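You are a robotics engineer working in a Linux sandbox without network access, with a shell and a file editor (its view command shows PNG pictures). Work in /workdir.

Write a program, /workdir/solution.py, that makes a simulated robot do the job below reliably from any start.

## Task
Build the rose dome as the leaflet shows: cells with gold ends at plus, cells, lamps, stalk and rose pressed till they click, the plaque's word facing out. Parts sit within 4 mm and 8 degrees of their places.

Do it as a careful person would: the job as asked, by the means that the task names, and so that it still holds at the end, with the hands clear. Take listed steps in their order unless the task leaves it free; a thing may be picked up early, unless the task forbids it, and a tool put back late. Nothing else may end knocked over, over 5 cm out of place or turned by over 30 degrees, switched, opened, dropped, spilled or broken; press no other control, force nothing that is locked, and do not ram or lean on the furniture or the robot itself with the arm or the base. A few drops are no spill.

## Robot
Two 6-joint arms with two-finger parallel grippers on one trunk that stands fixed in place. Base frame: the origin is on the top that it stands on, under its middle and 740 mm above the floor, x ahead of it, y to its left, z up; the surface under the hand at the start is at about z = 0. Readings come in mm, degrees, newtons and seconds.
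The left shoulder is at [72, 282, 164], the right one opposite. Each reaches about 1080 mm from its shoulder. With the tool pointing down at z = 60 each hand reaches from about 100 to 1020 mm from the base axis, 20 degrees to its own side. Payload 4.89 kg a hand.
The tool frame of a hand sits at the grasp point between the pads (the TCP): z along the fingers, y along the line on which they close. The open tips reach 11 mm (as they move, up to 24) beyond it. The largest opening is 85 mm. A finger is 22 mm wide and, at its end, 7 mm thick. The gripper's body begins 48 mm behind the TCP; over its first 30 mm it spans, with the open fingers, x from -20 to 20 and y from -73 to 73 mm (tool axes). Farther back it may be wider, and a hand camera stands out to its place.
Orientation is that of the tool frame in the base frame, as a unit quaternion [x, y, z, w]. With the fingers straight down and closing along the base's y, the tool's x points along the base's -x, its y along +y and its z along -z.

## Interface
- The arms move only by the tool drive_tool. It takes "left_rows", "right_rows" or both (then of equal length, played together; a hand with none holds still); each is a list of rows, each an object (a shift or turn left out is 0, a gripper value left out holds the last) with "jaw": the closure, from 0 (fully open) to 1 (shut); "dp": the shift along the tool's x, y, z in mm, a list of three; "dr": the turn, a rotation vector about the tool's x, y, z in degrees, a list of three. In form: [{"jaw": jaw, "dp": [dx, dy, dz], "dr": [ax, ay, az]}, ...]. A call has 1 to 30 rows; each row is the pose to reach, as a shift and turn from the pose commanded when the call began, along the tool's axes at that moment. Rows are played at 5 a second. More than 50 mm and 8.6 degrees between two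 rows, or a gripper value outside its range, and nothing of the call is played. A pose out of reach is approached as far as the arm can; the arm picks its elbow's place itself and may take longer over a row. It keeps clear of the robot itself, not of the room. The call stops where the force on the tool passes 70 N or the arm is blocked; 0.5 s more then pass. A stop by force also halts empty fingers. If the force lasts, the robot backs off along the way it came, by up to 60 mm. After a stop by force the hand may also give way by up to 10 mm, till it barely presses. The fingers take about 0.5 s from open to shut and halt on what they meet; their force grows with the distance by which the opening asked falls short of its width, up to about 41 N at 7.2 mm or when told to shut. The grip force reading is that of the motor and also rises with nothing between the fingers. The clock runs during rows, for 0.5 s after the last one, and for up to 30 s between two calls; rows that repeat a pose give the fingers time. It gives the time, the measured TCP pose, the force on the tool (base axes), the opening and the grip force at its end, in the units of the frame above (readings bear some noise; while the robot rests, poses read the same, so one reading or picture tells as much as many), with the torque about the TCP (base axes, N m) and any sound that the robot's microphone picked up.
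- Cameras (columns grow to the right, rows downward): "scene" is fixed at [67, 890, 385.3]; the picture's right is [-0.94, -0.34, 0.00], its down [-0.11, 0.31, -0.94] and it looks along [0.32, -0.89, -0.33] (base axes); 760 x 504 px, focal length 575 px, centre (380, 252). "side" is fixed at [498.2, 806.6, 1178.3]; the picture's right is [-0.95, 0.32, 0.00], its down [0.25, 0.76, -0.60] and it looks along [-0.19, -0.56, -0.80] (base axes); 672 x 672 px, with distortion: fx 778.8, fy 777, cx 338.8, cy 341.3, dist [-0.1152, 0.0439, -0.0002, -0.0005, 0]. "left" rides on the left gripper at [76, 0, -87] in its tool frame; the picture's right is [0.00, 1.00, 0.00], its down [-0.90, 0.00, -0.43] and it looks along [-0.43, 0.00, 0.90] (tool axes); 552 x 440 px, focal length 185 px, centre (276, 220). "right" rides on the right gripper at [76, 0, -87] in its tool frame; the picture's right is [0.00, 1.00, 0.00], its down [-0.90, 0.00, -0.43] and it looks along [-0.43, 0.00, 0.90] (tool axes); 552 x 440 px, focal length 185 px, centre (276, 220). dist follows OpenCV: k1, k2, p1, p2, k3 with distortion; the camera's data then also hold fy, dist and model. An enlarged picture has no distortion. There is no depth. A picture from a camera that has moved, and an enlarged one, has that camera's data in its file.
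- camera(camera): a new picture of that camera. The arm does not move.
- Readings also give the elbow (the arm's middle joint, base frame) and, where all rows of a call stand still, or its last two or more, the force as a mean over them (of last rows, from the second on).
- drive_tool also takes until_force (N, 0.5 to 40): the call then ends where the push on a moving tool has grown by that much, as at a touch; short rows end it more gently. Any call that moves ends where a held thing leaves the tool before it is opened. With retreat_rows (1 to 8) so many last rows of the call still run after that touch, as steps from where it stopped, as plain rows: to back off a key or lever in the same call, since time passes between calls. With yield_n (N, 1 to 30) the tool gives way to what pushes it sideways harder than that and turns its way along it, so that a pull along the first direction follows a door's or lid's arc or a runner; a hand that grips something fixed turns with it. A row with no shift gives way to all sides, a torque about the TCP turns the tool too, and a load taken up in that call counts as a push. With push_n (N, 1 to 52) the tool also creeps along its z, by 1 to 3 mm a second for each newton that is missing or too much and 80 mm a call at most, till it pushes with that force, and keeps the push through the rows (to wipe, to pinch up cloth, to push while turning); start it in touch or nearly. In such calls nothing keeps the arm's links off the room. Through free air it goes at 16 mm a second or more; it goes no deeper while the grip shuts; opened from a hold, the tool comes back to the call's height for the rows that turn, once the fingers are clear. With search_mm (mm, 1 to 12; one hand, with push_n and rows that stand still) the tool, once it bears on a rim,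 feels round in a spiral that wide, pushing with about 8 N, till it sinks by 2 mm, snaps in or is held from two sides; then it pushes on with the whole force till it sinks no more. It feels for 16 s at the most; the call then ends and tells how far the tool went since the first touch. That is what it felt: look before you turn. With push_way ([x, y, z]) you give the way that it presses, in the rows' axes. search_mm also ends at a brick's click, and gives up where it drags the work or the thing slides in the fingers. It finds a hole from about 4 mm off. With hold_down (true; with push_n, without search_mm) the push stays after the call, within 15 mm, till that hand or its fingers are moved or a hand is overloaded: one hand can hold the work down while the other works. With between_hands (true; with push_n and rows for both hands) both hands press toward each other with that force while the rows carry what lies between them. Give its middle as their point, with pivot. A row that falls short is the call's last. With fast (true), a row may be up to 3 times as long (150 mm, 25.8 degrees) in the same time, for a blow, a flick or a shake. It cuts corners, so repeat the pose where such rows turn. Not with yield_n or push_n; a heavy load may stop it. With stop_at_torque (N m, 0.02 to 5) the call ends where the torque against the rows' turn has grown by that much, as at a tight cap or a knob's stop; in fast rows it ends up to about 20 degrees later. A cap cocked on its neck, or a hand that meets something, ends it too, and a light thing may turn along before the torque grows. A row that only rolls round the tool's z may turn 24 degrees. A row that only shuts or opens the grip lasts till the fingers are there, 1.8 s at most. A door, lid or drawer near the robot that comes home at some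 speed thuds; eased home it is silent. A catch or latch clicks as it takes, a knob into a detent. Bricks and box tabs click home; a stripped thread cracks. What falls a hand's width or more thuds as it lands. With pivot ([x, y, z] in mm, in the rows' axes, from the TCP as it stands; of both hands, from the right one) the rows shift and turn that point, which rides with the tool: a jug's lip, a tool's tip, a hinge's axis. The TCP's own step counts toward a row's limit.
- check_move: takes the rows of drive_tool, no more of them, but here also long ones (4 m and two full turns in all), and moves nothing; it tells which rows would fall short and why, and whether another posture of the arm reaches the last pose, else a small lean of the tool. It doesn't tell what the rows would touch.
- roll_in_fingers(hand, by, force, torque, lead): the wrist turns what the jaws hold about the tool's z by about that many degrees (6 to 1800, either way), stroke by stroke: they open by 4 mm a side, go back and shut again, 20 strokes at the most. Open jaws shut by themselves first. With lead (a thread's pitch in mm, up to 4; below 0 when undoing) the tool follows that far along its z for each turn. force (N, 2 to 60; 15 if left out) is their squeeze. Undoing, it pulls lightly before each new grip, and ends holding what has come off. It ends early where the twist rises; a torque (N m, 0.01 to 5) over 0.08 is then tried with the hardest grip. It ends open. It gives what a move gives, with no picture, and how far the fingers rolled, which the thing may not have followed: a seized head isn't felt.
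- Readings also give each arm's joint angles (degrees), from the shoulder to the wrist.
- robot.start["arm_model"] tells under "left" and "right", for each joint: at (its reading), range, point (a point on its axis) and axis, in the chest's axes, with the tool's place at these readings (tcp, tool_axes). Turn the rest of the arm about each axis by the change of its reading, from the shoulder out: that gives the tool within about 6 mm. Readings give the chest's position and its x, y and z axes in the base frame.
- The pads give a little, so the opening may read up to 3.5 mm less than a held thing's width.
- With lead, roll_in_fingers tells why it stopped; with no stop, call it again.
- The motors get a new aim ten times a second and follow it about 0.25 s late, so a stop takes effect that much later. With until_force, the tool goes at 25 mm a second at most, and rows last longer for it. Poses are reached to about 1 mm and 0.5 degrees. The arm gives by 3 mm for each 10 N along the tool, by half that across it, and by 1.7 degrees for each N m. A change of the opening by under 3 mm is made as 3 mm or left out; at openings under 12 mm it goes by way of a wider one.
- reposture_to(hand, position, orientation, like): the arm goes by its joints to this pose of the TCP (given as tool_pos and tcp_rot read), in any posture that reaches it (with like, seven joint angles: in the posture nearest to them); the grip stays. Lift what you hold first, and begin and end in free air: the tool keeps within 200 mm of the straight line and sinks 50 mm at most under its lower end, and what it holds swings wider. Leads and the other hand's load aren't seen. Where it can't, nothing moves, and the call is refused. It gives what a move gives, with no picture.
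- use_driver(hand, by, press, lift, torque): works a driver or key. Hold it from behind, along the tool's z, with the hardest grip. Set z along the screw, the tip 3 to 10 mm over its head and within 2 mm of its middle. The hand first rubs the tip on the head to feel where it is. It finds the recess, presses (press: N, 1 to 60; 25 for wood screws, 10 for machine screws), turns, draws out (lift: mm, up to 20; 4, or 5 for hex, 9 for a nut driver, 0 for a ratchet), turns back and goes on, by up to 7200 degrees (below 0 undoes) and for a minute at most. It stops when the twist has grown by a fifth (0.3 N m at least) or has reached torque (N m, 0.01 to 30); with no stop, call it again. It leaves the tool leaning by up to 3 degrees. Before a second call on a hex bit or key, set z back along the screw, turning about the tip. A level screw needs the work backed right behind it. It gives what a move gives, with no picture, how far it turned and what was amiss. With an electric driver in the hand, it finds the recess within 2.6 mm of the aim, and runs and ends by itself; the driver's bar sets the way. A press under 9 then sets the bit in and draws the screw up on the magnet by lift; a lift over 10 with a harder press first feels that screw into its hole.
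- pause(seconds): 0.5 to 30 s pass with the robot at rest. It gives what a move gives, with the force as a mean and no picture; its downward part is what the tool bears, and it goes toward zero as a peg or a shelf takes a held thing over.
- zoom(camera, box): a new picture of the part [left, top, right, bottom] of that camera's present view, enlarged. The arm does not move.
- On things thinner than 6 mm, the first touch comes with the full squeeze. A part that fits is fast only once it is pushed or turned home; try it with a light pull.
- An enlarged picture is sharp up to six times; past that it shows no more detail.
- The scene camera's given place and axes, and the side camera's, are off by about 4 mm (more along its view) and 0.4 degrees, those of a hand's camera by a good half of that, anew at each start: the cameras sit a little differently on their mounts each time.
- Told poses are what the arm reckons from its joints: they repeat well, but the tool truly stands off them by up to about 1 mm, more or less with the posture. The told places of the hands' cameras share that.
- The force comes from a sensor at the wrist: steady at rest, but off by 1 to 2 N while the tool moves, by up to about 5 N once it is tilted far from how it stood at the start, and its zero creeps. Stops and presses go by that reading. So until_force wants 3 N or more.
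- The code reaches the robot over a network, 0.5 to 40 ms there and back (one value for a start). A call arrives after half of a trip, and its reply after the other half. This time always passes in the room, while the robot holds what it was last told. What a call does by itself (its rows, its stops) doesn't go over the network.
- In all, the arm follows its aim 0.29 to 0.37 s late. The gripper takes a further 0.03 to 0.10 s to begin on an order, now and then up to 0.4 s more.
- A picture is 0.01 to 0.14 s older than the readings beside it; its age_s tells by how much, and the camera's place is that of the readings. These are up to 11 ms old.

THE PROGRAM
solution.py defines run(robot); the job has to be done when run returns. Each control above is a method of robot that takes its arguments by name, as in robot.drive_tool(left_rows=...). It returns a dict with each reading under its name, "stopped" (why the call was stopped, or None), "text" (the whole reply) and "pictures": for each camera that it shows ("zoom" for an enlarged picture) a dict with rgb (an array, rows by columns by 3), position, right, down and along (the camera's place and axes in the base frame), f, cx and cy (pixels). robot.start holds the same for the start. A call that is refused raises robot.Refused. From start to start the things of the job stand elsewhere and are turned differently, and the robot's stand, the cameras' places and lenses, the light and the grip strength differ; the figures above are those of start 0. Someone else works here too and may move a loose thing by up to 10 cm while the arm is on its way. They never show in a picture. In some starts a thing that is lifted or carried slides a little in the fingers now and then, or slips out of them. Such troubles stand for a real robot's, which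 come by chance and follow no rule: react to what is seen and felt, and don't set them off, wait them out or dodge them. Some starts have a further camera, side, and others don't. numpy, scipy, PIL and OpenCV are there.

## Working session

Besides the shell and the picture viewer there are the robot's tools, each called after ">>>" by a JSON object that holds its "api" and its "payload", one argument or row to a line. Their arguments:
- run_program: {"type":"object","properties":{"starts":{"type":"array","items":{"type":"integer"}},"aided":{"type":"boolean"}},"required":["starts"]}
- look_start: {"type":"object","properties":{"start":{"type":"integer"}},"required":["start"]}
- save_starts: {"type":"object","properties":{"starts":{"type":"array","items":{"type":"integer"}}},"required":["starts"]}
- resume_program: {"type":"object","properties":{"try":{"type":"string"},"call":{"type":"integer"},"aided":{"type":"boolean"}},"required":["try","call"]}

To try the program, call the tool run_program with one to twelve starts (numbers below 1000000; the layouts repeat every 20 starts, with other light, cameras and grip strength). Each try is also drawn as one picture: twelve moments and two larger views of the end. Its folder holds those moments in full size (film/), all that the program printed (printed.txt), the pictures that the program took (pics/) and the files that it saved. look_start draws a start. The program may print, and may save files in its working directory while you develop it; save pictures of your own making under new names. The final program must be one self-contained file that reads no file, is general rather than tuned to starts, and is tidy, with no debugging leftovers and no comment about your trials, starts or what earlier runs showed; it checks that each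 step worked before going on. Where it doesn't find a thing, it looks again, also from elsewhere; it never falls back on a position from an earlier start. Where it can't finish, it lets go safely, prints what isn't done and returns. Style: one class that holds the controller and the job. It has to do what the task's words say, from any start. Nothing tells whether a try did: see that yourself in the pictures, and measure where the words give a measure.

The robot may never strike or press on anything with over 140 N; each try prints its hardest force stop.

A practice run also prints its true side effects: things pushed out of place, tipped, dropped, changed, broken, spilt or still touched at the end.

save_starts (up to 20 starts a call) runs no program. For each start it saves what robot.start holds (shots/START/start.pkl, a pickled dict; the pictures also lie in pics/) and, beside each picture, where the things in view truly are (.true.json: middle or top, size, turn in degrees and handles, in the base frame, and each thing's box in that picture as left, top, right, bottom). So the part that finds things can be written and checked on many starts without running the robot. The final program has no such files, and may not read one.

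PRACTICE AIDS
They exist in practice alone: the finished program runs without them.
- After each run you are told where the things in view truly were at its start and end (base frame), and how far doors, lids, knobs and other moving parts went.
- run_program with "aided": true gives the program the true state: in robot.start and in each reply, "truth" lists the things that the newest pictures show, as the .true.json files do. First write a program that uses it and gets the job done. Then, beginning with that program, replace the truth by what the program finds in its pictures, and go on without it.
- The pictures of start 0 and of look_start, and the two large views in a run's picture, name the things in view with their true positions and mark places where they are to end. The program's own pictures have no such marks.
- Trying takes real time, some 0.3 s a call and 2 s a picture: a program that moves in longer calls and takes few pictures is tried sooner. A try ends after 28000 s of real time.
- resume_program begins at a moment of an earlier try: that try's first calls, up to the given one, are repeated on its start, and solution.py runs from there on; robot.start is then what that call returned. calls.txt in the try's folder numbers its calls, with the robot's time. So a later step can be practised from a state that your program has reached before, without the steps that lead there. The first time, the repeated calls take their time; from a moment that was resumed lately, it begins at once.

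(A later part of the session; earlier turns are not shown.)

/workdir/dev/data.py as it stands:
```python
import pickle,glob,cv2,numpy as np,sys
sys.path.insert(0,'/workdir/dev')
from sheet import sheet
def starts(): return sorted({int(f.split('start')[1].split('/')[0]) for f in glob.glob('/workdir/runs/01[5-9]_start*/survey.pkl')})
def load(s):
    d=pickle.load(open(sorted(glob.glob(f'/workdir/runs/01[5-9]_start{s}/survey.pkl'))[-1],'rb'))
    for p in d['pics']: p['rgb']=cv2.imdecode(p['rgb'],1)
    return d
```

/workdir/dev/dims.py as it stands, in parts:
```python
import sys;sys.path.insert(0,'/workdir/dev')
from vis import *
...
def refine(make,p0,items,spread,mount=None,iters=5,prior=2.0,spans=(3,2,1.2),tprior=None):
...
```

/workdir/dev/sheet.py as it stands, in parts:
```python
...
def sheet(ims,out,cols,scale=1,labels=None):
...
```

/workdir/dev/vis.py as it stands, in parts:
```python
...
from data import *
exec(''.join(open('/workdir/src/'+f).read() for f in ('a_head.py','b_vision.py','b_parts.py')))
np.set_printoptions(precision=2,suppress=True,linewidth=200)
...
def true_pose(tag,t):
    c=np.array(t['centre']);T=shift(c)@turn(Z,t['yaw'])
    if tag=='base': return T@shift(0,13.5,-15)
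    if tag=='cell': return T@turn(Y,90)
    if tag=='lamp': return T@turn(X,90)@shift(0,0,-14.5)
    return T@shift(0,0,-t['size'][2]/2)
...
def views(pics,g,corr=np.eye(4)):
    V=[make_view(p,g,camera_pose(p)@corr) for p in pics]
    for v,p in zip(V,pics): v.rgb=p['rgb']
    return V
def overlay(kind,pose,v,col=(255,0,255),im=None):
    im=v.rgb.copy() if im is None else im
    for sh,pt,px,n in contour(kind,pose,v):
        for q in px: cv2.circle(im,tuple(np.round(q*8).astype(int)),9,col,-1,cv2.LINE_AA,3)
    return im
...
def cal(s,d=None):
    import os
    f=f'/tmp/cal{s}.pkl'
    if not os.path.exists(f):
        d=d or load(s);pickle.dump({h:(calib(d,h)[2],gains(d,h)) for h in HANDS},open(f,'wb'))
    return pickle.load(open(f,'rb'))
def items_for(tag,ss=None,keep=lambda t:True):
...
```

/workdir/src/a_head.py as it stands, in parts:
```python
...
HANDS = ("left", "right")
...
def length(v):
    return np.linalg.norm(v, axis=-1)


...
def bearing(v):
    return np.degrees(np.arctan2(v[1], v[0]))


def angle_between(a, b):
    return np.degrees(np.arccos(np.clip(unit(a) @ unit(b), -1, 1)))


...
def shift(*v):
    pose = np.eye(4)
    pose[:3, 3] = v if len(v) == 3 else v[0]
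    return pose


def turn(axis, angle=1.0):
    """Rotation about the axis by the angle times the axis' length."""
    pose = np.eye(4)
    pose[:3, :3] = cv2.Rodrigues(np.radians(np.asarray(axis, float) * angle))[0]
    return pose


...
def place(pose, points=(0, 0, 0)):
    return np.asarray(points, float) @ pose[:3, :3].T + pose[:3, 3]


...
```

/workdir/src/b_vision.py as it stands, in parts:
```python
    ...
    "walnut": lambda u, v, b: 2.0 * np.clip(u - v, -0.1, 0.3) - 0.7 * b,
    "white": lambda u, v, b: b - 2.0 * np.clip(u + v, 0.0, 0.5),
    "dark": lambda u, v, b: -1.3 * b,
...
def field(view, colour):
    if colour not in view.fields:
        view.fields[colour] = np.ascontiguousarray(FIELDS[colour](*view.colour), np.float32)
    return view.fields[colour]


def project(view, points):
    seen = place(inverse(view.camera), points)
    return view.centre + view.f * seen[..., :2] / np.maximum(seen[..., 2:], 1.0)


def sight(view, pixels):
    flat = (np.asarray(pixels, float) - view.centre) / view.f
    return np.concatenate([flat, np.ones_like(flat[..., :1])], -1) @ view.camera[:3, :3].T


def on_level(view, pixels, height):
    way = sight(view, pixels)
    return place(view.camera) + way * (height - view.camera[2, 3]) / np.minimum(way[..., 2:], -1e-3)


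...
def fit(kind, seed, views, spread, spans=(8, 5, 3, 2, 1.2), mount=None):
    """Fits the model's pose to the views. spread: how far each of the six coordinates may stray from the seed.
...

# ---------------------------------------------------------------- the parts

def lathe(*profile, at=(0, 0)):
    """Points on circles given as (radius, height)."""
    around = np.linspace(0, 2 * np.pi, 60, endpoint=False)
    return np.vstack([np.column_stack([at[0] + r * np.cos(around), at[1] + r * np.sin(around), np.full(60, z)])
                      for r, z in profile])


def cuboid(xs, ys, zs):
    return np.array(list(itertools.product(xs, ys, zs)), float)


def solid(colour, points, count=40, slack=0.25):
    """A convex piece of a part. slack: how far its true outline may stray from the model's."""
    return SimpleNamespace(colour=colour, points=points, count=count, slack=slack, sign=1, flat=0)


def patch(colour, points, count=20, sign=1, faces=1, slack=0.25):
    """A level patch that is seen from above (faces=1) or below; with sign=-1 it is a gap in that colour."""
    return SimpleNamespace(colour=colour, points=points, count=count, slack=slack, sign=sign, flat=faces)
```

View /tmp/m.png

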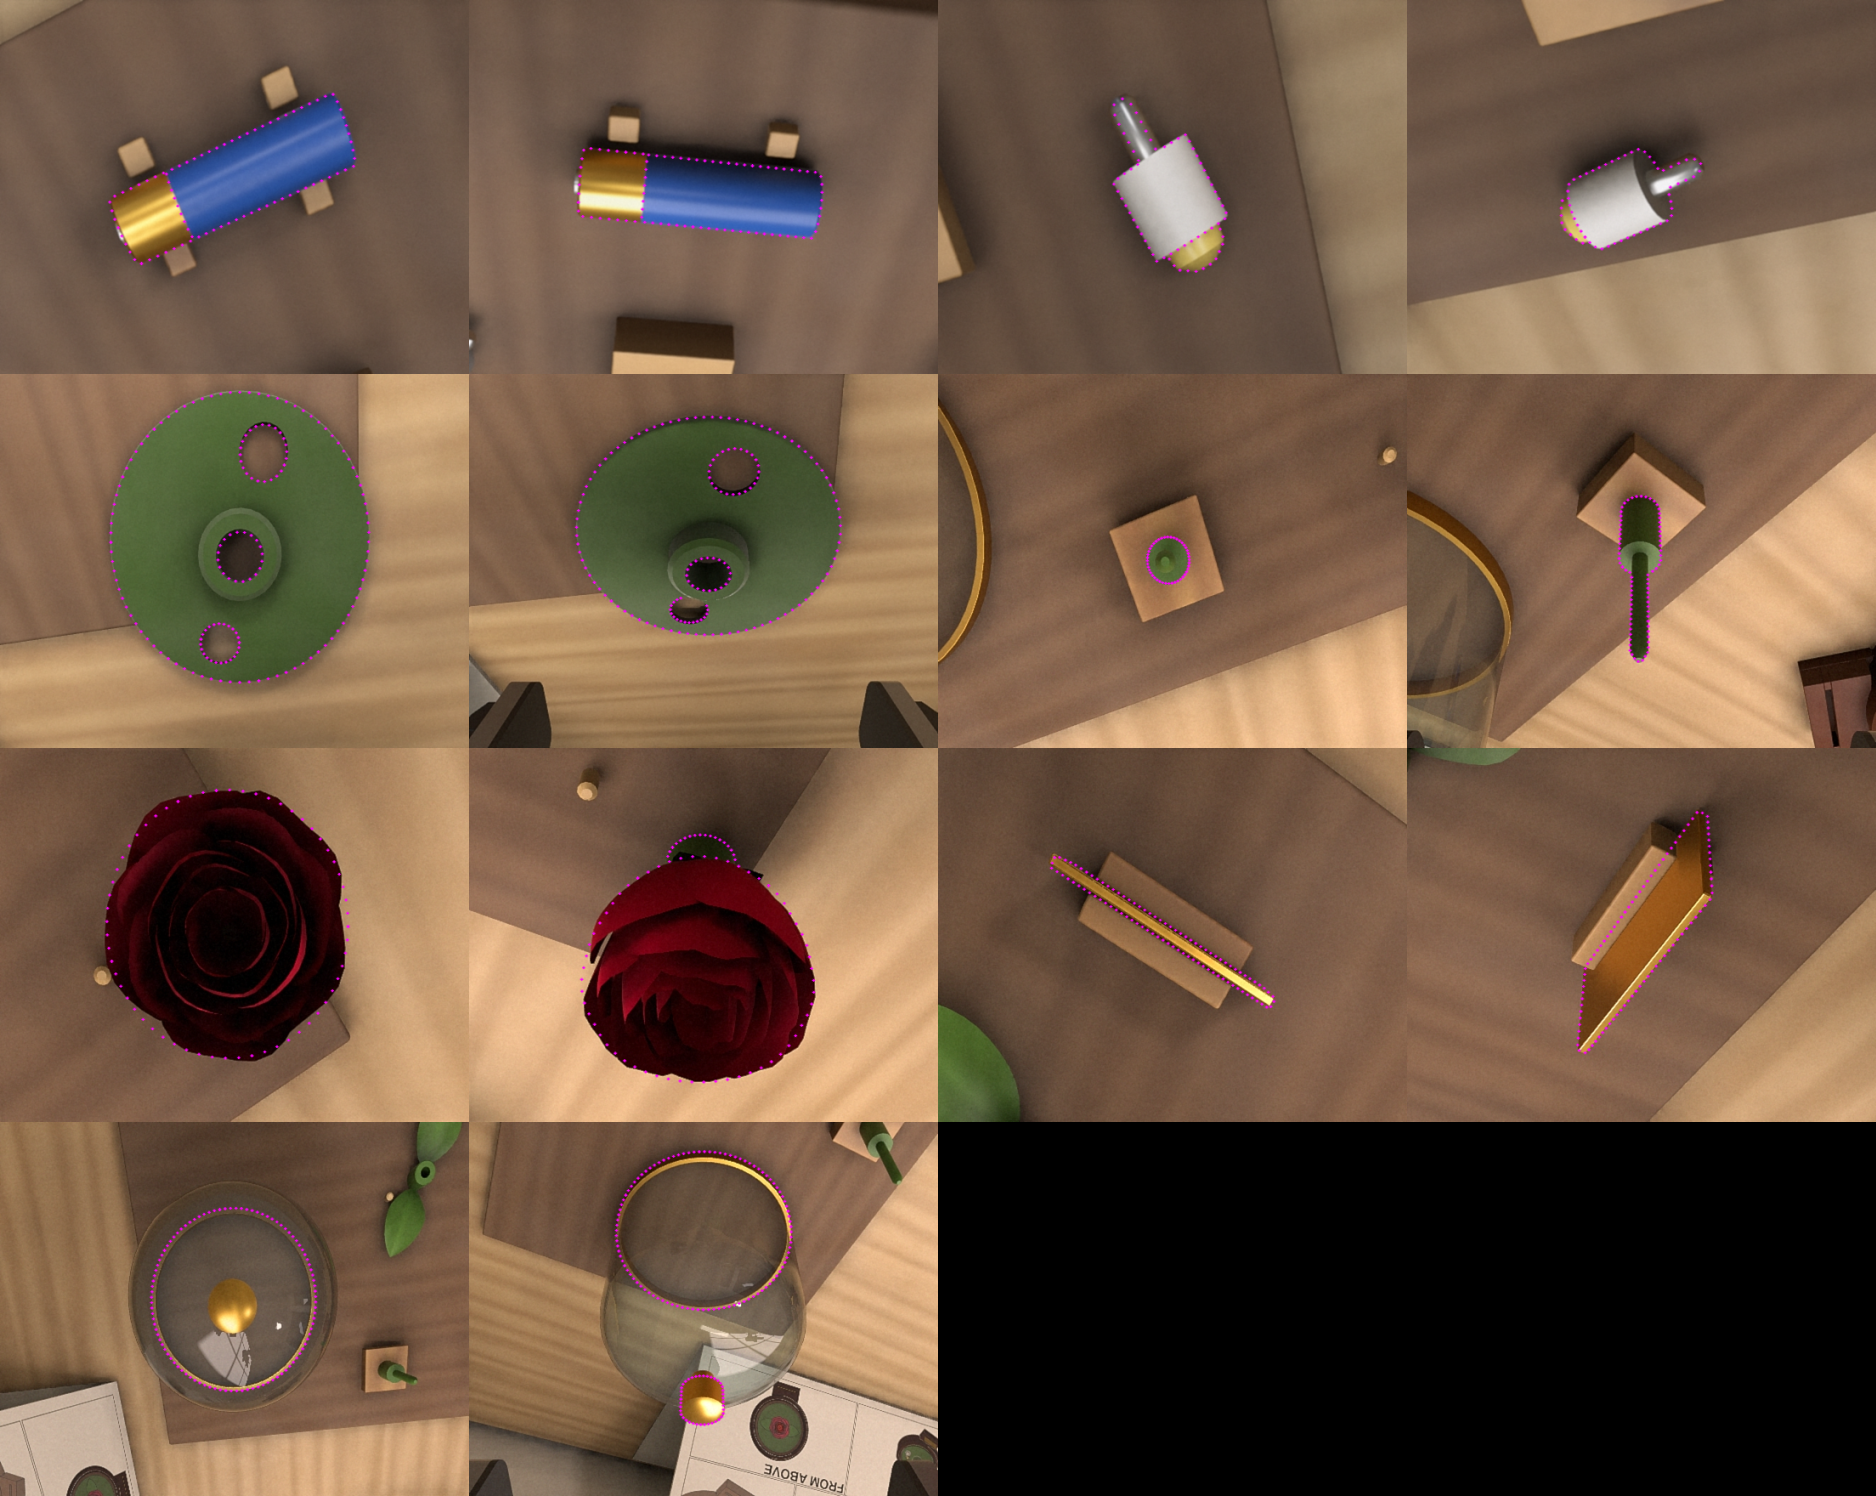

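```bash
cd /workdir; cat > /tmp/d3.py <<'E'
import sys;sys.path.insert(0,'/workdir/dev')
from dims import *
N=SimpleNamespace
def make(r,z0,h,rh,L,**k):
    def leaf(w):
        al=np.array([6.5,11,17,24,32,40,L]);hf=np.array([k['w%d'%i] for i in range(6)]+[0])
        s='a' if w>0 else 'b';zz=np.array([k[s+'%d'%i] for i in range(7)])
        return np.vstack([np.column_stack([w*al,side*hf,zz+side*hf*k['t'+s]*.1]) for side in(1,-1)])
    return N(middle=(0,0,9),shapes=[solid('green',lathe((r,z0),(r,h)),40),patch('dark',lathe((rh,h)),20),solid('green',leaf(1),36,.4),solid('green',leaf(-1),36,.4)])
p=dict(r=6.5,z0=0,h=17,rh=3,L=48,ta=0,tb=0)
p.update({'w%d'%i:w for i,w in enumerate([.5,7,11.3,13,11.3,6.8])})
for s in 'ab': p.update({s+'%d'%i:w for i,w in enumerate([6,8,10,12,12,12,12])})
items=items_for('collar',None,lambda t:t['tilt']<2)
K=refine(make,p,items,(5,5,5,5,5,5),iters=8,prior=4,spans=(4,3,2,1.2),tprior=[.6,.6,.6,1,1,1])
sheet([overlay(K,i['pose'],v) for i in items[2:6] for v in i['V'][1:3]],'/tmp/m.png',4,.85)
E
python3 /tmp/d3.py
```

```text
support 0.902 min 0.86 err mean [ 0.24  0.03 -0.06 -0.18 -0.13 -0.04] sd [0.54 0.41 0.38 0.25 0.28 0.36]
{'r': 6.68, 'z0': -0.09, 'h': 16.2, 'rh': 2.71, 'L': 49.29, 'ta': 0.22, 'tb': -0.09, 'w0': 2.22, 'w1': 7.56, 'w2': 11.53, 'w3': 13.46, 'w4': 12.57, 'w5': 8.81, 'a0': 2.78, 'a1': 4.73, 'a2': 7.64, 'a3': 9.3, 'a4': 9.62, 'a5': 10.24, 'a6': 8.27, 'b0': 2.99, 'b1': 4.97, 'b2': 7.01, 'b3': 9.72, 'b4': 10.0, 'b5': 9.68, 'b6': 8.44}
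```

View /tmp/m.png

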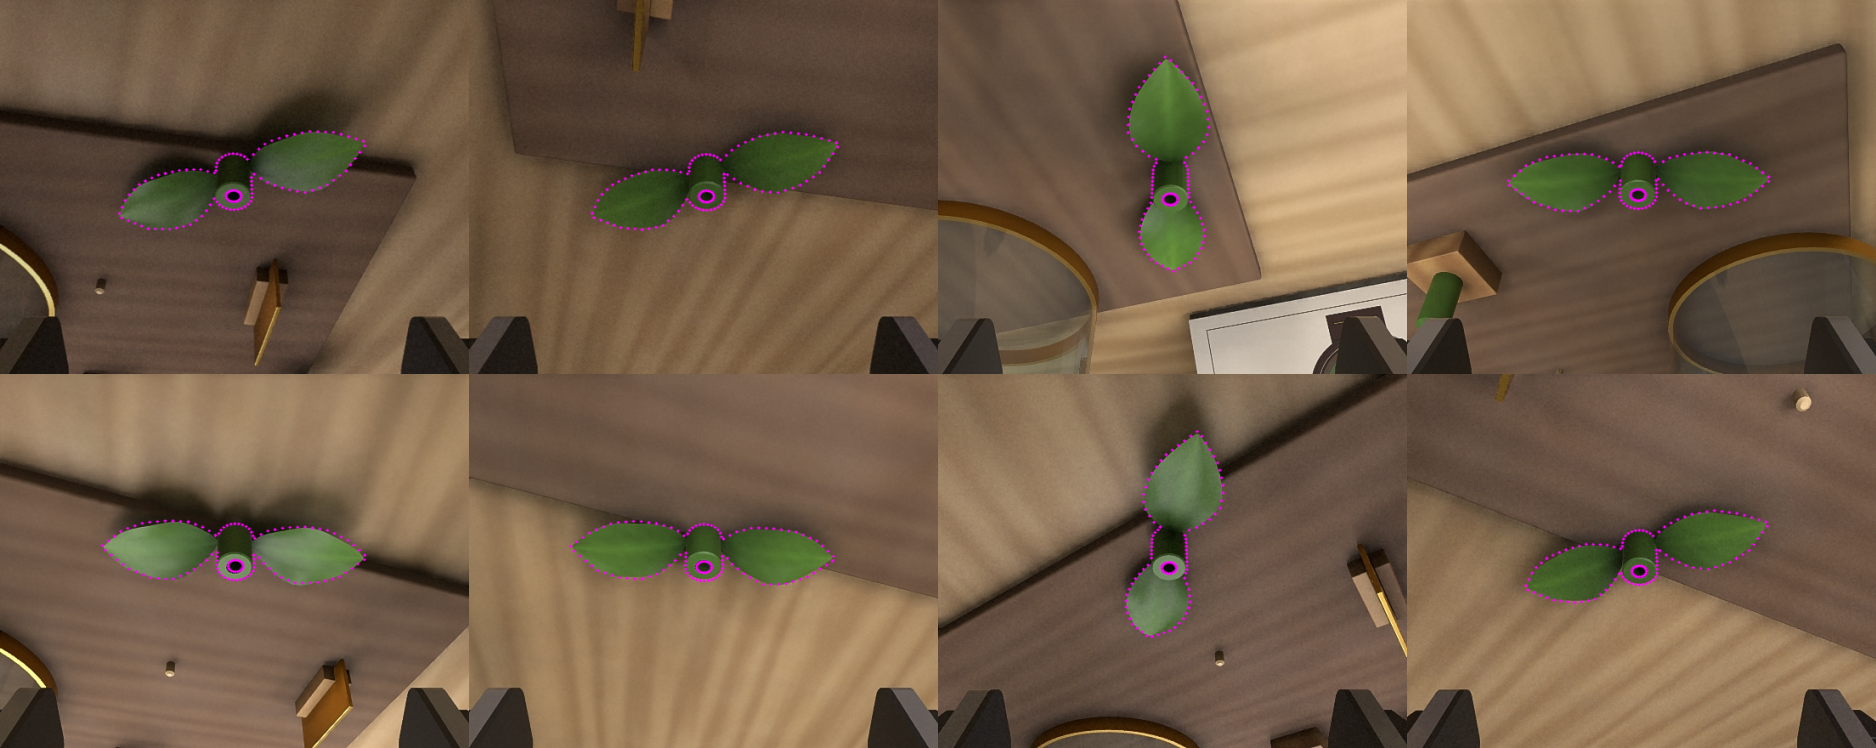

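```bash
cd /workdir/src && python3 - <<'E'
s=open('b_vision.py').read()
a=s.index('# ---------------------------------------------------------------- the parts')
s=s[:a]+'''def blobs(kind, view):
    """Outlines of the patches that stand out in the part's colour."""
    size = view.camera[2, 3] / view.f
    box = lambda mm: np.ones((int(mm / size) | 1,) * 2, np.uint8)
    mask = cv2.morphologyEx(field(view, kind.colour), cv2.MORPH_TOPHAT, box(kind.breadth)) > kind.contrast
    mask = cv2.morphologyEx(mask.astype(np.uint8) & view.free, cv2.MORPH_CLOSE, box(3))
    return [outline for outline in cv2.findContours(mask, cv2.RETR_EXTERNAL, cv2.CHAIN_APPROX_NONE)[0] if len(outline) > 12]


def overlap(kind, pose, view, outline):
    """How well the pieces that give the part its colour cover the outlined patch."""
    model, seen = np.zeros((2,) + view.free.shape, np.uint8)
    for index in kind.marked:
        hull = cv2.convexHull(np.round(project(view, place(pose, kind.shapes[index].points))).astype(np.int32))
        cv2.fillConvexPoly(model, hull, 1)
    cv2.drawContours(seen, [outline], 0, 1, -1)
    return np.count_nonzero(model & seen) / max(np.count_nonzero((model | seen) & view.free), 1)


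def seeds(kind, view, outline):
    """The poses at rest in which the part could make the outlined patch."""
    moments = cv2.moments(outline)
    if moments["m00"] < 8:
        return
    pixel = np.array([moments["m10"], moments["m01"]]) / moments["m00"]
    for attitude, height, yaws in kind.rests:
        spot = on_level(view, pixel, height + BOARD / 2)
        way = sight(view, pixel)
        area = moments["m00"] * (length(spot - place(view.camera)) / view.f) ** 2 / length(way) ** 3
        if kind.area[0] < area < kind.area[1]:
            flat = on_level(view, outline[:, 0], spot[2])[:, :2]
            long = bearing(np.linalg.eigh(np.cov(flat.T))[1][:, 1])
            for yaw in yaws:
                yield shift(spot) @ turn(Z, long + yaw) @ attitude @ shift(-np.array(kind.spot))


def detect(kind, views, allowed):
    """The parts of this kind that the views show, the surest first, as (score, pose)."""
    found = []
    for outline in blobs(kind, views[0]):
        spread = kind.spread if len(views) > 1 else np.minimum(kind.spread, (20, 20, 3, 6, 6, 40))
        rate = lambda result: (result[1] * overlap(kind, result[0], views[0], outline) ** 0.5, result[0])
        rough = [rate(fit(kind, seed, views, spread, (12, 8, 4)))
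                 for seed in seeds(kind, views[0], outline) if allowed(place(seed, kind.spot))]
        rough.sort(key=lambda entry: -entry[0])
        fine = [rate(fit(kind, pose, views, spread, (4, 3, 2, 1.2))) for _, pose in rough[:3]]
        found += [max(fine, key=lambda entry: entry[0])] if fine else []
    return sorted(found, key=lambda entry: -entry[0])


'''+s[a:]
open('b_vision.py','w').write(s)
E
cat > b_parts.py <<'E'
def leaf(way):
    along = np.array([6.5, 11, 17, 24, 32, 40, 49.3])
    half = np.array([2.2, 7.6, 11.5, 13.5, 12.6, 8.8, 0])
    rise = np.array([2.9, 4.8, 7.3, 9.5, 9.8, 10, 8.4])
    return np.vstack([np.column_stack([way * along, side * half, rise]) for side in (1, -1)])


def kind_of(name, shapes, **traits):
    """A kind of part, in a frame whose z is its axis and points up once it is fitted.

    colour, contrast, breadth, area, marked, spot: the patch that it makes in a picture, the shapes that make it and
    their middle. rests: how it may lie (attitude, height of the spot, yaws to the patch's long axis).
    hull: upright cylinders (x, y, radius, bottom, top) that hold it.
    """
    usual = dict(contrast=0.5, marked=(0,), spread=(20, 20, 8, 20, 20, 40), round=True)
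    kind = SimpleNamespace(name=name, shapes=shapes, **{**usual, **traits})
    kind.middle = kind.spot
    kind.skin = np.vstack([shape.points[::3] if len(shape.points) > 20 else shape.points for shape in shapes])
    return kind


BOARD = 8
SOCKETS = (-36, 0, 36)
UPRIGHT, LYING = np.eye(4), turn(Y, 90)
EITHER_WAY, ANY_WAY = (0, 180), range(0, 360, 45)

BASE = kind_of("base", [
    solid("walnut", lathe((69.6, 0), (69.6, 27), (66.8, 30)), 90),
    solid("walnut", cuboid((-31.7, 31.7), (-96.6, -60), (0, 16)), 50),
    patch("dark", cuboid((-25.8, 25.8), (-87.35, -84.6), (16,)), 24),
    *[patch("dark", lathe((2.75 if x == 0 else 2.2, 30), at=(x, 0)), 14) for x in SOCKETS],
    *[patch("light", cuboid((26 * x, 29 * x), (21.5 * y, 34.5 * y), (20.1,)), 10) for x in (1, -1) for y in (1, -1)]],
    colour="redwood", breadth=190, area=(9000, 24000), marked=(0, 1), spot=(0, -8, 18), round=False,
    rests=[(UPRIGHT, 14, range(0, 360, 15))], spread=(20, 20, 0.5, 0.1, 0.1, 30),
    hull=[(0, 0, 70, 0, 30), (-16, -81, 22, 0, 16), (16, -81, 22, 0, 16)])
CELL = kind_of("cell", [
    solid("blue", lathe((6.95, -25), (6.95, 10.75)), 60),
    solid("brass", lathe((6.95, 10.75), (6.95, 23.6)), 30)],
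    colour="blue", breadth=40, area=(120, 750), spot=(0, 0, -7),
    rests=[(LYING, 7, EITHER_WAY)], hull=[(0, 0, 7, -25, 25)])
DECK = kind_of("deck", [
    solid("green", lathe((52.55, 0.8), (52.55, 3.9)), 90),
    solid("green", lathe((15, 3.9), (15, 18))),
    patch("green", lathe((8.45, 18.2)), 20, sign=-1),
    *[patch("green", lathe((8.7, 3.9), at=(x, 0)), 24, sign=-1) for x in (-35.9, 35.9)]],
    colour="green", breadth=150, area=(4500, 11000), spot=(0, 0, 4), round=False,
    rests=[(UPRIGHT, 6, range(0, 180, 15))], hull=[(0, 0, 53, 0, 4), (0, 0, 15, 4, 18)])
LAMP = kind_of("lamp", [
    solid("white", lathe((7, 9.9), (7, 24)), 44),
    solid("white", lathe((0.9, 0.2), (1.7, 1.7), (1.7, 9.9)), 16, 0.4),
    solid("brass", lathe((5, 24), (4.7, 27), (1.8, 29)), 24)],
    colour="white", contrast=0.4, breadth=26, area=(70, 400), spot=(0, 0, 16.5),
    rests=[(LYING, 7, ANY_WAY)], hull=[(0, 0, 2, 0, 10), (0, 0, 7, 10, 24), (0, 0, 5, 24, 29)])
STALK = kind_of("stalk", [
    solid("green", lathe((6.4, 10.8), (6.4, 35)), 44),
    solid("green", lathe((2.4, 35), (2.4, 72.7), (1, 75.7)), 50)],
    colour="green", breadth=40, area=(80, 800), marked=(0, 1), spot=(0, 0, 34),
    rests=[(UPRIGHT, 40, (0,)), (LYING, 6, EITHER_WAY)], hull=[(0, 0, 6.5, 10, 35), (0, 0, 2.5, 0, 76)])
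COLLAR = kind_of("collar", [
    solid("green", lathe((6.6, 0), (6.6, 16.2)), 40),
    *[solid("green", leaf(way), 36, 0.5) for way in (1, -1)],
    patch("dark", lathe((2.7, 16.2)), 20)],
    colour="green", breadth=60, area=(450, 2300), marked=(0, 1, 2), spot=(0, 0, 8), round=False,
    rests=[(UPRIGHT, 8, (0,)), (turn(X, 55), 8, EITHER_WAY), (turn(X, 125), 8, EITHER_WAY), (turn(X, 180), 8, (0,)),
           (turn(Y, 15), 8, EITHER_WAY)],
    hull=[(0, 0, 6.5, 0, 16), *[(x, 0, r, 4, 11) for x, r in ((-38, 11), (-22, 13.5), (22, 13.5), (38, 11))]])
ROSE = kind_of("rose", [
    solid("red", lathe((10, 12), (15.7, 19), (20.7, 28), (23.4, 38), (23.7, 45), (20.9, 51)), 60, 1.2),
    solid("green", lathe((8.3, 0), (8.3, 11)), 50)],
    colour="red", breadth=90, area=(1000, 2600), spot=(0, 0, 35),
    rests=[(UPRIGHT, 35, (0,)), (turn(Y, 65), 24, ANY_WAY)], hull=[(0, 0, 8.5, 0, 12), (0, 0, 25, 12, 53)])
PLAQUE = kind_of("plaque", [
    solid("brass", cuboid((-24.85, 24.85), (-1.05, 1.05), (0.3, 27.9)), 90),
    solid(None, cuboid((-19, 19), (-7, 7), (0, 10)))],
    colour="brass", contrast=0.4, breadth=60, area=(50, 1600), spot=(0, 0, 19), round=False,
    rests=[(UPRIGHT, 23, (0,)), (turn(X, 90), 1, (0,))], hull=[(x, 0, 6, 0, 28) for x in range(-20, 21, 8)])
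DOME = kind_of("dome", [
    solid("brass", lathe((10.7, 142.7), (10.7, 156.9), (5, 160)), 40, 0.4),
    solid("brass", lathe((59.3, 1.7), (59.3, 9.3)), 100)],
    colour="brass", contrast=0.4, breadth=60, area=(150, 800), spot=(0, 0, 151),
    rests=[(UPRIGHT, 153, (0,))], hull=[(0, 0, 60, 0, 125), (0, 0, 45, 125, 143), (0, 0, 11, 143, 160)])
KINDS = (BASE, CELL, DECK, LAMP, STALK, COLLAR, ROSE, PLAQUE, DOME)

GRIPPER = np.array([(0, y, -63, 22) for y in (-52, -20, 20, 52)] + [(0, 0, -105, 44), (45, 0, -100, 22), (80, 0, -98, 26)], float)
LEAFLET_WIDTH, LEAFLET_HEIGHT, LEAFLET_DEPTH, LEAFLET_SLOPE = 420, 265, 200, 54


E
sed -i 's/    "white": lambda u, v, b/    "redwood": lambda u, v, b: ramp(u - v, 0.06, 0.2),\n    "white": lambda u, v, b/' b_vision.py
cd ..; cat >> dev/vis.py <<'E'
def stitch(tiles):
    f=tiles[0]['f'];cx=max(t['cx'] for t in tiles);cy=max(t['cy'] for t in tiles)
    W=int(max(cx-t['cx'] for t in tiles))+552;H=int(max(cy-t['cy'] for t in tiles))+440
    im=np.zeros((H,W,3),np.uint8)
    for t in tiles: im=cv2.warpAffine(t['rgb'],np.float32([[1,0,cx-t['cx']],[0,1,cy-t['cy']]]),(W,H),im,cv2.INTER_LINEAR,cv2.BORDER_TRANSPARENT)
    return dict(tiles[0],rgb=im,cx=cx,cy=cy)
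E
cat > /tmp/t1.py <<'E'
import sys;sys.path.insert(0,'/workdir/dev')
from vis import *
import time
tags=sys.argv[1:] or list(KINDS)
R={t:dict(good=[],bad=[],miss=[],t=0) for t in tags}
for s in starts():
    d=load(s);C=cal(s,d)
    L=[t for t in d['truth'].values() if 'leaflet' in t['name']];x0=L[0]['centre'][0]-96 if L else 490;yl=L[0]['centre'][1] if L else 0
    for h in HANDS:
        v=views([stitch([p for p in d['pics'] if p['tag']=='tile' and p['hand']==h])],C[h][1])[0]
        for tag in tags:
            K=KINDS[tag];t0=time.time()
            found=detect(K,[v],lambda p:p[0]<x0 or abs(p[1]-yl)>230);R[tag]['t']+=time.time()-t0
            T=[true_pose(tag,t) for t in d['truth'].values() if tag in t['name'] and 'board' not in t['name']]
            for P in T:
                m=[(sc,p) for sc,p in found if length(place(p,K.spot)-place(P,K.spot))<12]
                own=(h=='left')==(tag in('base','cell','lamp','deck'))
                if m and own: R[tag]['good'].append((round(m[0][0],2),s,round(float(angle_between(m[0][1][:3,2],P[:3,2])))))
                elif own: R[tag]['miss'].append((s,np.round(place(P)).tolist()))
            for sc,p in found:
                if all(length(place(p,K.spot)-place(P,K.spot))>=12 for P in T): R[tag]['bad'].append((round(sc,2),s,h[0],np.round(place(p,K.spot)).astype(int).tolist()))
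for t,r in R.items(): print(t,'%.2fs'%(r['t']/40),'\n  worst',sorted(r['good'])[:5],'median',sorted(r['good'])[len(r['good'])//2][0],'tilt',sorted(r['good'],key=lambda x:-x[2])[:3],'\n  false',sorted(r['bad'])[::-1][:4],'\n  miss',r['miss'])
E
python3 /tmp/t1.py 2>&1 | sed 's/np.float64//g'
```

```text
base 0.35s 
  worst [((0.74), 38, 0), ((0.75), 35, 0), ((0.78), 40, 0), ((0.79), 33, 0), ((0.8), 25, 0)] median 0.85 tilt [((0.88), 24, 0), ((0.8), 25, 0), ((0.83), 26, 0)] 
  false [] 
  miss []
cell 0.03s 
  worst [((0.73), 35, 2), ((0.73), 40, 2), ((0.75), 25, 1), ((0.76), 32, 2), ((0.77), 35, 2)] median 0.8 tilt [((0.78), 43, 6), ((0.82), 24, 5), ((0.82), 28, 5)] 
  false [] 
  miss []
lamp 0.56s 
  worst [((0.69), 42, 178), ((0.72), 27, 2), ((0.72), 41, 3), ((0.74), 40, 1), ((0.75), 25, 3)] median 0.8 tilt [((0.69), 42, 178), ((0.85), 32, 177), ((0.81), 35, 46)] 
  false [((0.7), 32, 'r', [416, 150, 11]), ((0.62), 36, 'l', [376, -66, 11]), ((0.62), 27, 'l', [273, -31, 11]), ((0.6), 34, 'l', [378, -45, 11])] 
  miss [(37, [292.0, 396.0, 15.0])]
deck 0.09s 
  worst [((0.91), 26, 2), ((0.91), 27, 0), ((0.91), 35, 8), ((0.92), 33, 1), ((0.92), 39, 1)] median 0.94 tilt [((0.92), 40, 9), ((0.91), 35, 8), ((0.92), 41, 8)] 
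  false [] 
  miss []
stalk 0.06s 
  worst [((0.71), 40, 2), ((0.75), 43, 2), ((0.77), 24, 2), ((0.77), 28, 3), ((0.78), 41, 2)] median 0.83 tilt [((0.93), 30, 4), ((0.89), 32, 4), ((0.77), 28, 3)] 
  false [((0.77), 35, 'l', [696, -232, 10]), ((0.7), 29, 'l', [695, -184, 10]), ((0.67), 31, 'l', [685, -243, 10]), ((0.63), 42, 'l', [263, 423, 44])] 
  miss []
collar 0.06s 
  worst [((0.83), 34, 2), ((0.87), 24, 19), ((0.87), 39, 2), ((0.88), 36, 2), ((0.89), 29, 4)] median 0.91 tilt [((0.91), 35, 177), ((0.87), 24, 19), ((0.93), 37, 18)] 
  false [((0.58), 25, 'r', [623, 219, 12]), ((0.45), 40, 'l', [695, -197, 12]), ((0.45), 39, 'r', [620, 225, 12]), ((0.3), 36, 'r', [684, 172, 12])] 
  miss [(26, [258.0, -466.0, 2.0])]
rose head 0.04s 
  worst [((0.72), 43, 2), ((0.74), 28, 1), ((0.78), 32, 1), ((0.79), 40, 1), ((0.8), 35, 1)] median 0.81 tilt [((0.88), 42, 65), ((0.86), 34, 2), ((0.72), 43, 2)] 
  false [((0.9), 41, 'r', [116, -205, 28]), ((0.88), 30, 'r', [108, -194, 28]), ((0.84), 26, 'r', [124, -236, 28])] 
  miss [(25, [103.0, -229.0, 0.0]), (26, [134.0, -238.0, 1.0]), (29, [95.0, -63.0, 1.0]), (30, [122.0, -194.0, 0.0]), (41, [126.0, -207.0, 0.0])]
plaque 0.06s 
  worst [((0.68), 29, 5), ((0.69), 42, 5), ((0.83), 36, 1), ((0.89), 32, 2), ((0.91), 24, 1)] median 0.92 tilt [((0.68), 29, 5), ((0.69), 42, 5), ((0.93), 28, 2)] 
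  false [((0.61), 34, 'r', [497, -419, 4]), ((0.59), 25, 'r', [520, -419, 4]), ((0.58), 38, 'r', [476, -146, 4]), ((0.58), 36, 'r', [501, -417, 4])] 
  miss []
clear 0.03s 
  worst [((0.52), 43, 0), ((0.53), 33, 0), ((0.56), 30, 1), ((0.56), 39, 0), ((0.56), 41, 0)] median 0.59 tilt [((0.6), 34, 7), ((0.57), 25, 1), ((0.56), 30, 1)] 
  false [((0.82), 28, 'r', [425, -187, 164]), ((0.05), 28, 'l', [388, -28, 157]), ((0.04), 31, 'l', [377, -20, 157]), ((0.04), 29, 'l', [424, -35, 157])] 
  miss [(28, [409.0, -255.0, 8.0])]
```

```bash
cd /workdir; ls; ls src dev runs; wc -l src/*.py; cat src/a_head.py
```

```text
dev
pics
runs
shots
solution.py
src
start0
tools_dump.py
dev:
base0.py
base1.py
data.py
dims.py
geo.py
mont.py
sheet.py
t.py
vis.py
x_collect.py
x_survey.py

runs:
002_start0
003_start0
004_start4
005_start0
006_start0
007_start0
008_start0
009_start7
010_start7
011_start7
012_start7
013_start20
013_start21
013_start22
014_start24
014_start25
015_start24
015_start25
016_start26
016_start27
016_start28
016_start29
016_start30
016_start31
016_start32
016_start33
016_start34
017_start35
017_start36
017_start37
017_start38
017_start39
017_start40
017_start41
017_start42
017_start43

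src:
a_head.py
b_parts.py
b_tmp.py
b_vision.py
c_motion.py
   99 src/a_head.py
   87 src/b_parts.py
   12 src/b_tmp.py
  243 src/b_vision.py
  186 src/c_motion.py
  627 total
"""Builds the rose dome: cells, moss deck, lamps, stalk, leaf collar, rose, plaque and glass dome.

Lengths are in mm, angles in degrees, forces in N. A pose is a 4x4 matrix in the robot's base frame.
"""
import itertools
from types import SimpleNamespace

import cv2
import numpy as np
from scipy.optimize import least_squares
from scipy.spatial.transform import Rotation

X, Y, Z = np.eye(3)
HANDS = ("left", "right")
SIDE = {"left": 1, "right": -1}


# ---------------------------------------------------------------- geometry

def unit(v):
    v = np.asarray(v, float)
    return v / np.maximum(np.linalg.norm(v, axis=-1, keepdims=True), 1e-9)


def length(v):
    return np.linalg.norm(v, axis=-1)


def heading(angle):
    return np.array([np.cos(np.radians(angle)), np.sin(np.radians(angle)), 0.0])


def bearing(v):
    return np.degrees(np.arctan2(v[1], v[0]))


def angle_between(a, b):
    return np.degrees(np.arccos(np.clip(unit(a) @ unit(b), -1, 1)))


def wrap(angle, period=360):
    return (angle + period / 2) % period - period / 2


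def shift(*v):
    pose = np.eye(4)
    pose[:3, 3] = v if len(v) == 3 else v[0]
    return pose


def turn(axis, angle=1.0):
    """Rotation about the axis by the angle times the axis' length."""
    pose = np.eye(4)
    pose[:3, :3] = cv2.Rodrigues(np.radians(np.asarray(axis, float) * angle))[0]
    return pose


def frame(origin, z, x):
    """Pose at the origin with the given z axis and its x axis as near to x as can be."""
    z = unit(z)
    y = unit(np.cross(z, x))
    pose = shift(origin)
    pose[:3, :3] = np.column_stack([np.cross(y, z), y, z])
    return pose


def inverse(pose):
    back = np.eye(4)
    back[:3, :3] = pose[:3, :3].T
    back[:3, 3] = -pose[:3, :3].T @ pose[:3, 3]
    return back


def place(pose, points=(0, 0, 0)):
    return np.asarray(points, float) @ pose[:3, :3].T + pose[:3, 3]


def twist(pose):
    """Shift and rotation vector of a pose."""
    return pose[:3, 3].copy(), Rotation.from_matrix(pose[:3, :3]).as_rotvec(degrees=True)


def between(start, goal, step=40.0):
    """Poses along the straight line to the goal, the start left out."""
    move, spin = twist(inverse(start) @ goal)
    count = int(max(1, np.ceil(length(move) / step), np.ceil(length(spin) / 7.0)))
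    return [start @ shift(move * k / count) @ turn(spin, k / count) for k in range(1, count + 1)]


def tool_down(point, yaw=0.0, lean=0.0):
    """Tool pose with the fingers down and the camera behind them as seen along the yaw."""
    return shift(point) @ turn(Z, yaw) @ turn(Y, 180.0 - lean)


def finger_reach(opening):
    """How far the finger tips stand beyond the TCP."""
    return np.interp(opening, [0, 9, 17, 25, 34.4, 51, 68.5, 85], [23.8, 24.2, 24.1, 23.8, 23, 20.7, 16.9, 10.8])
```

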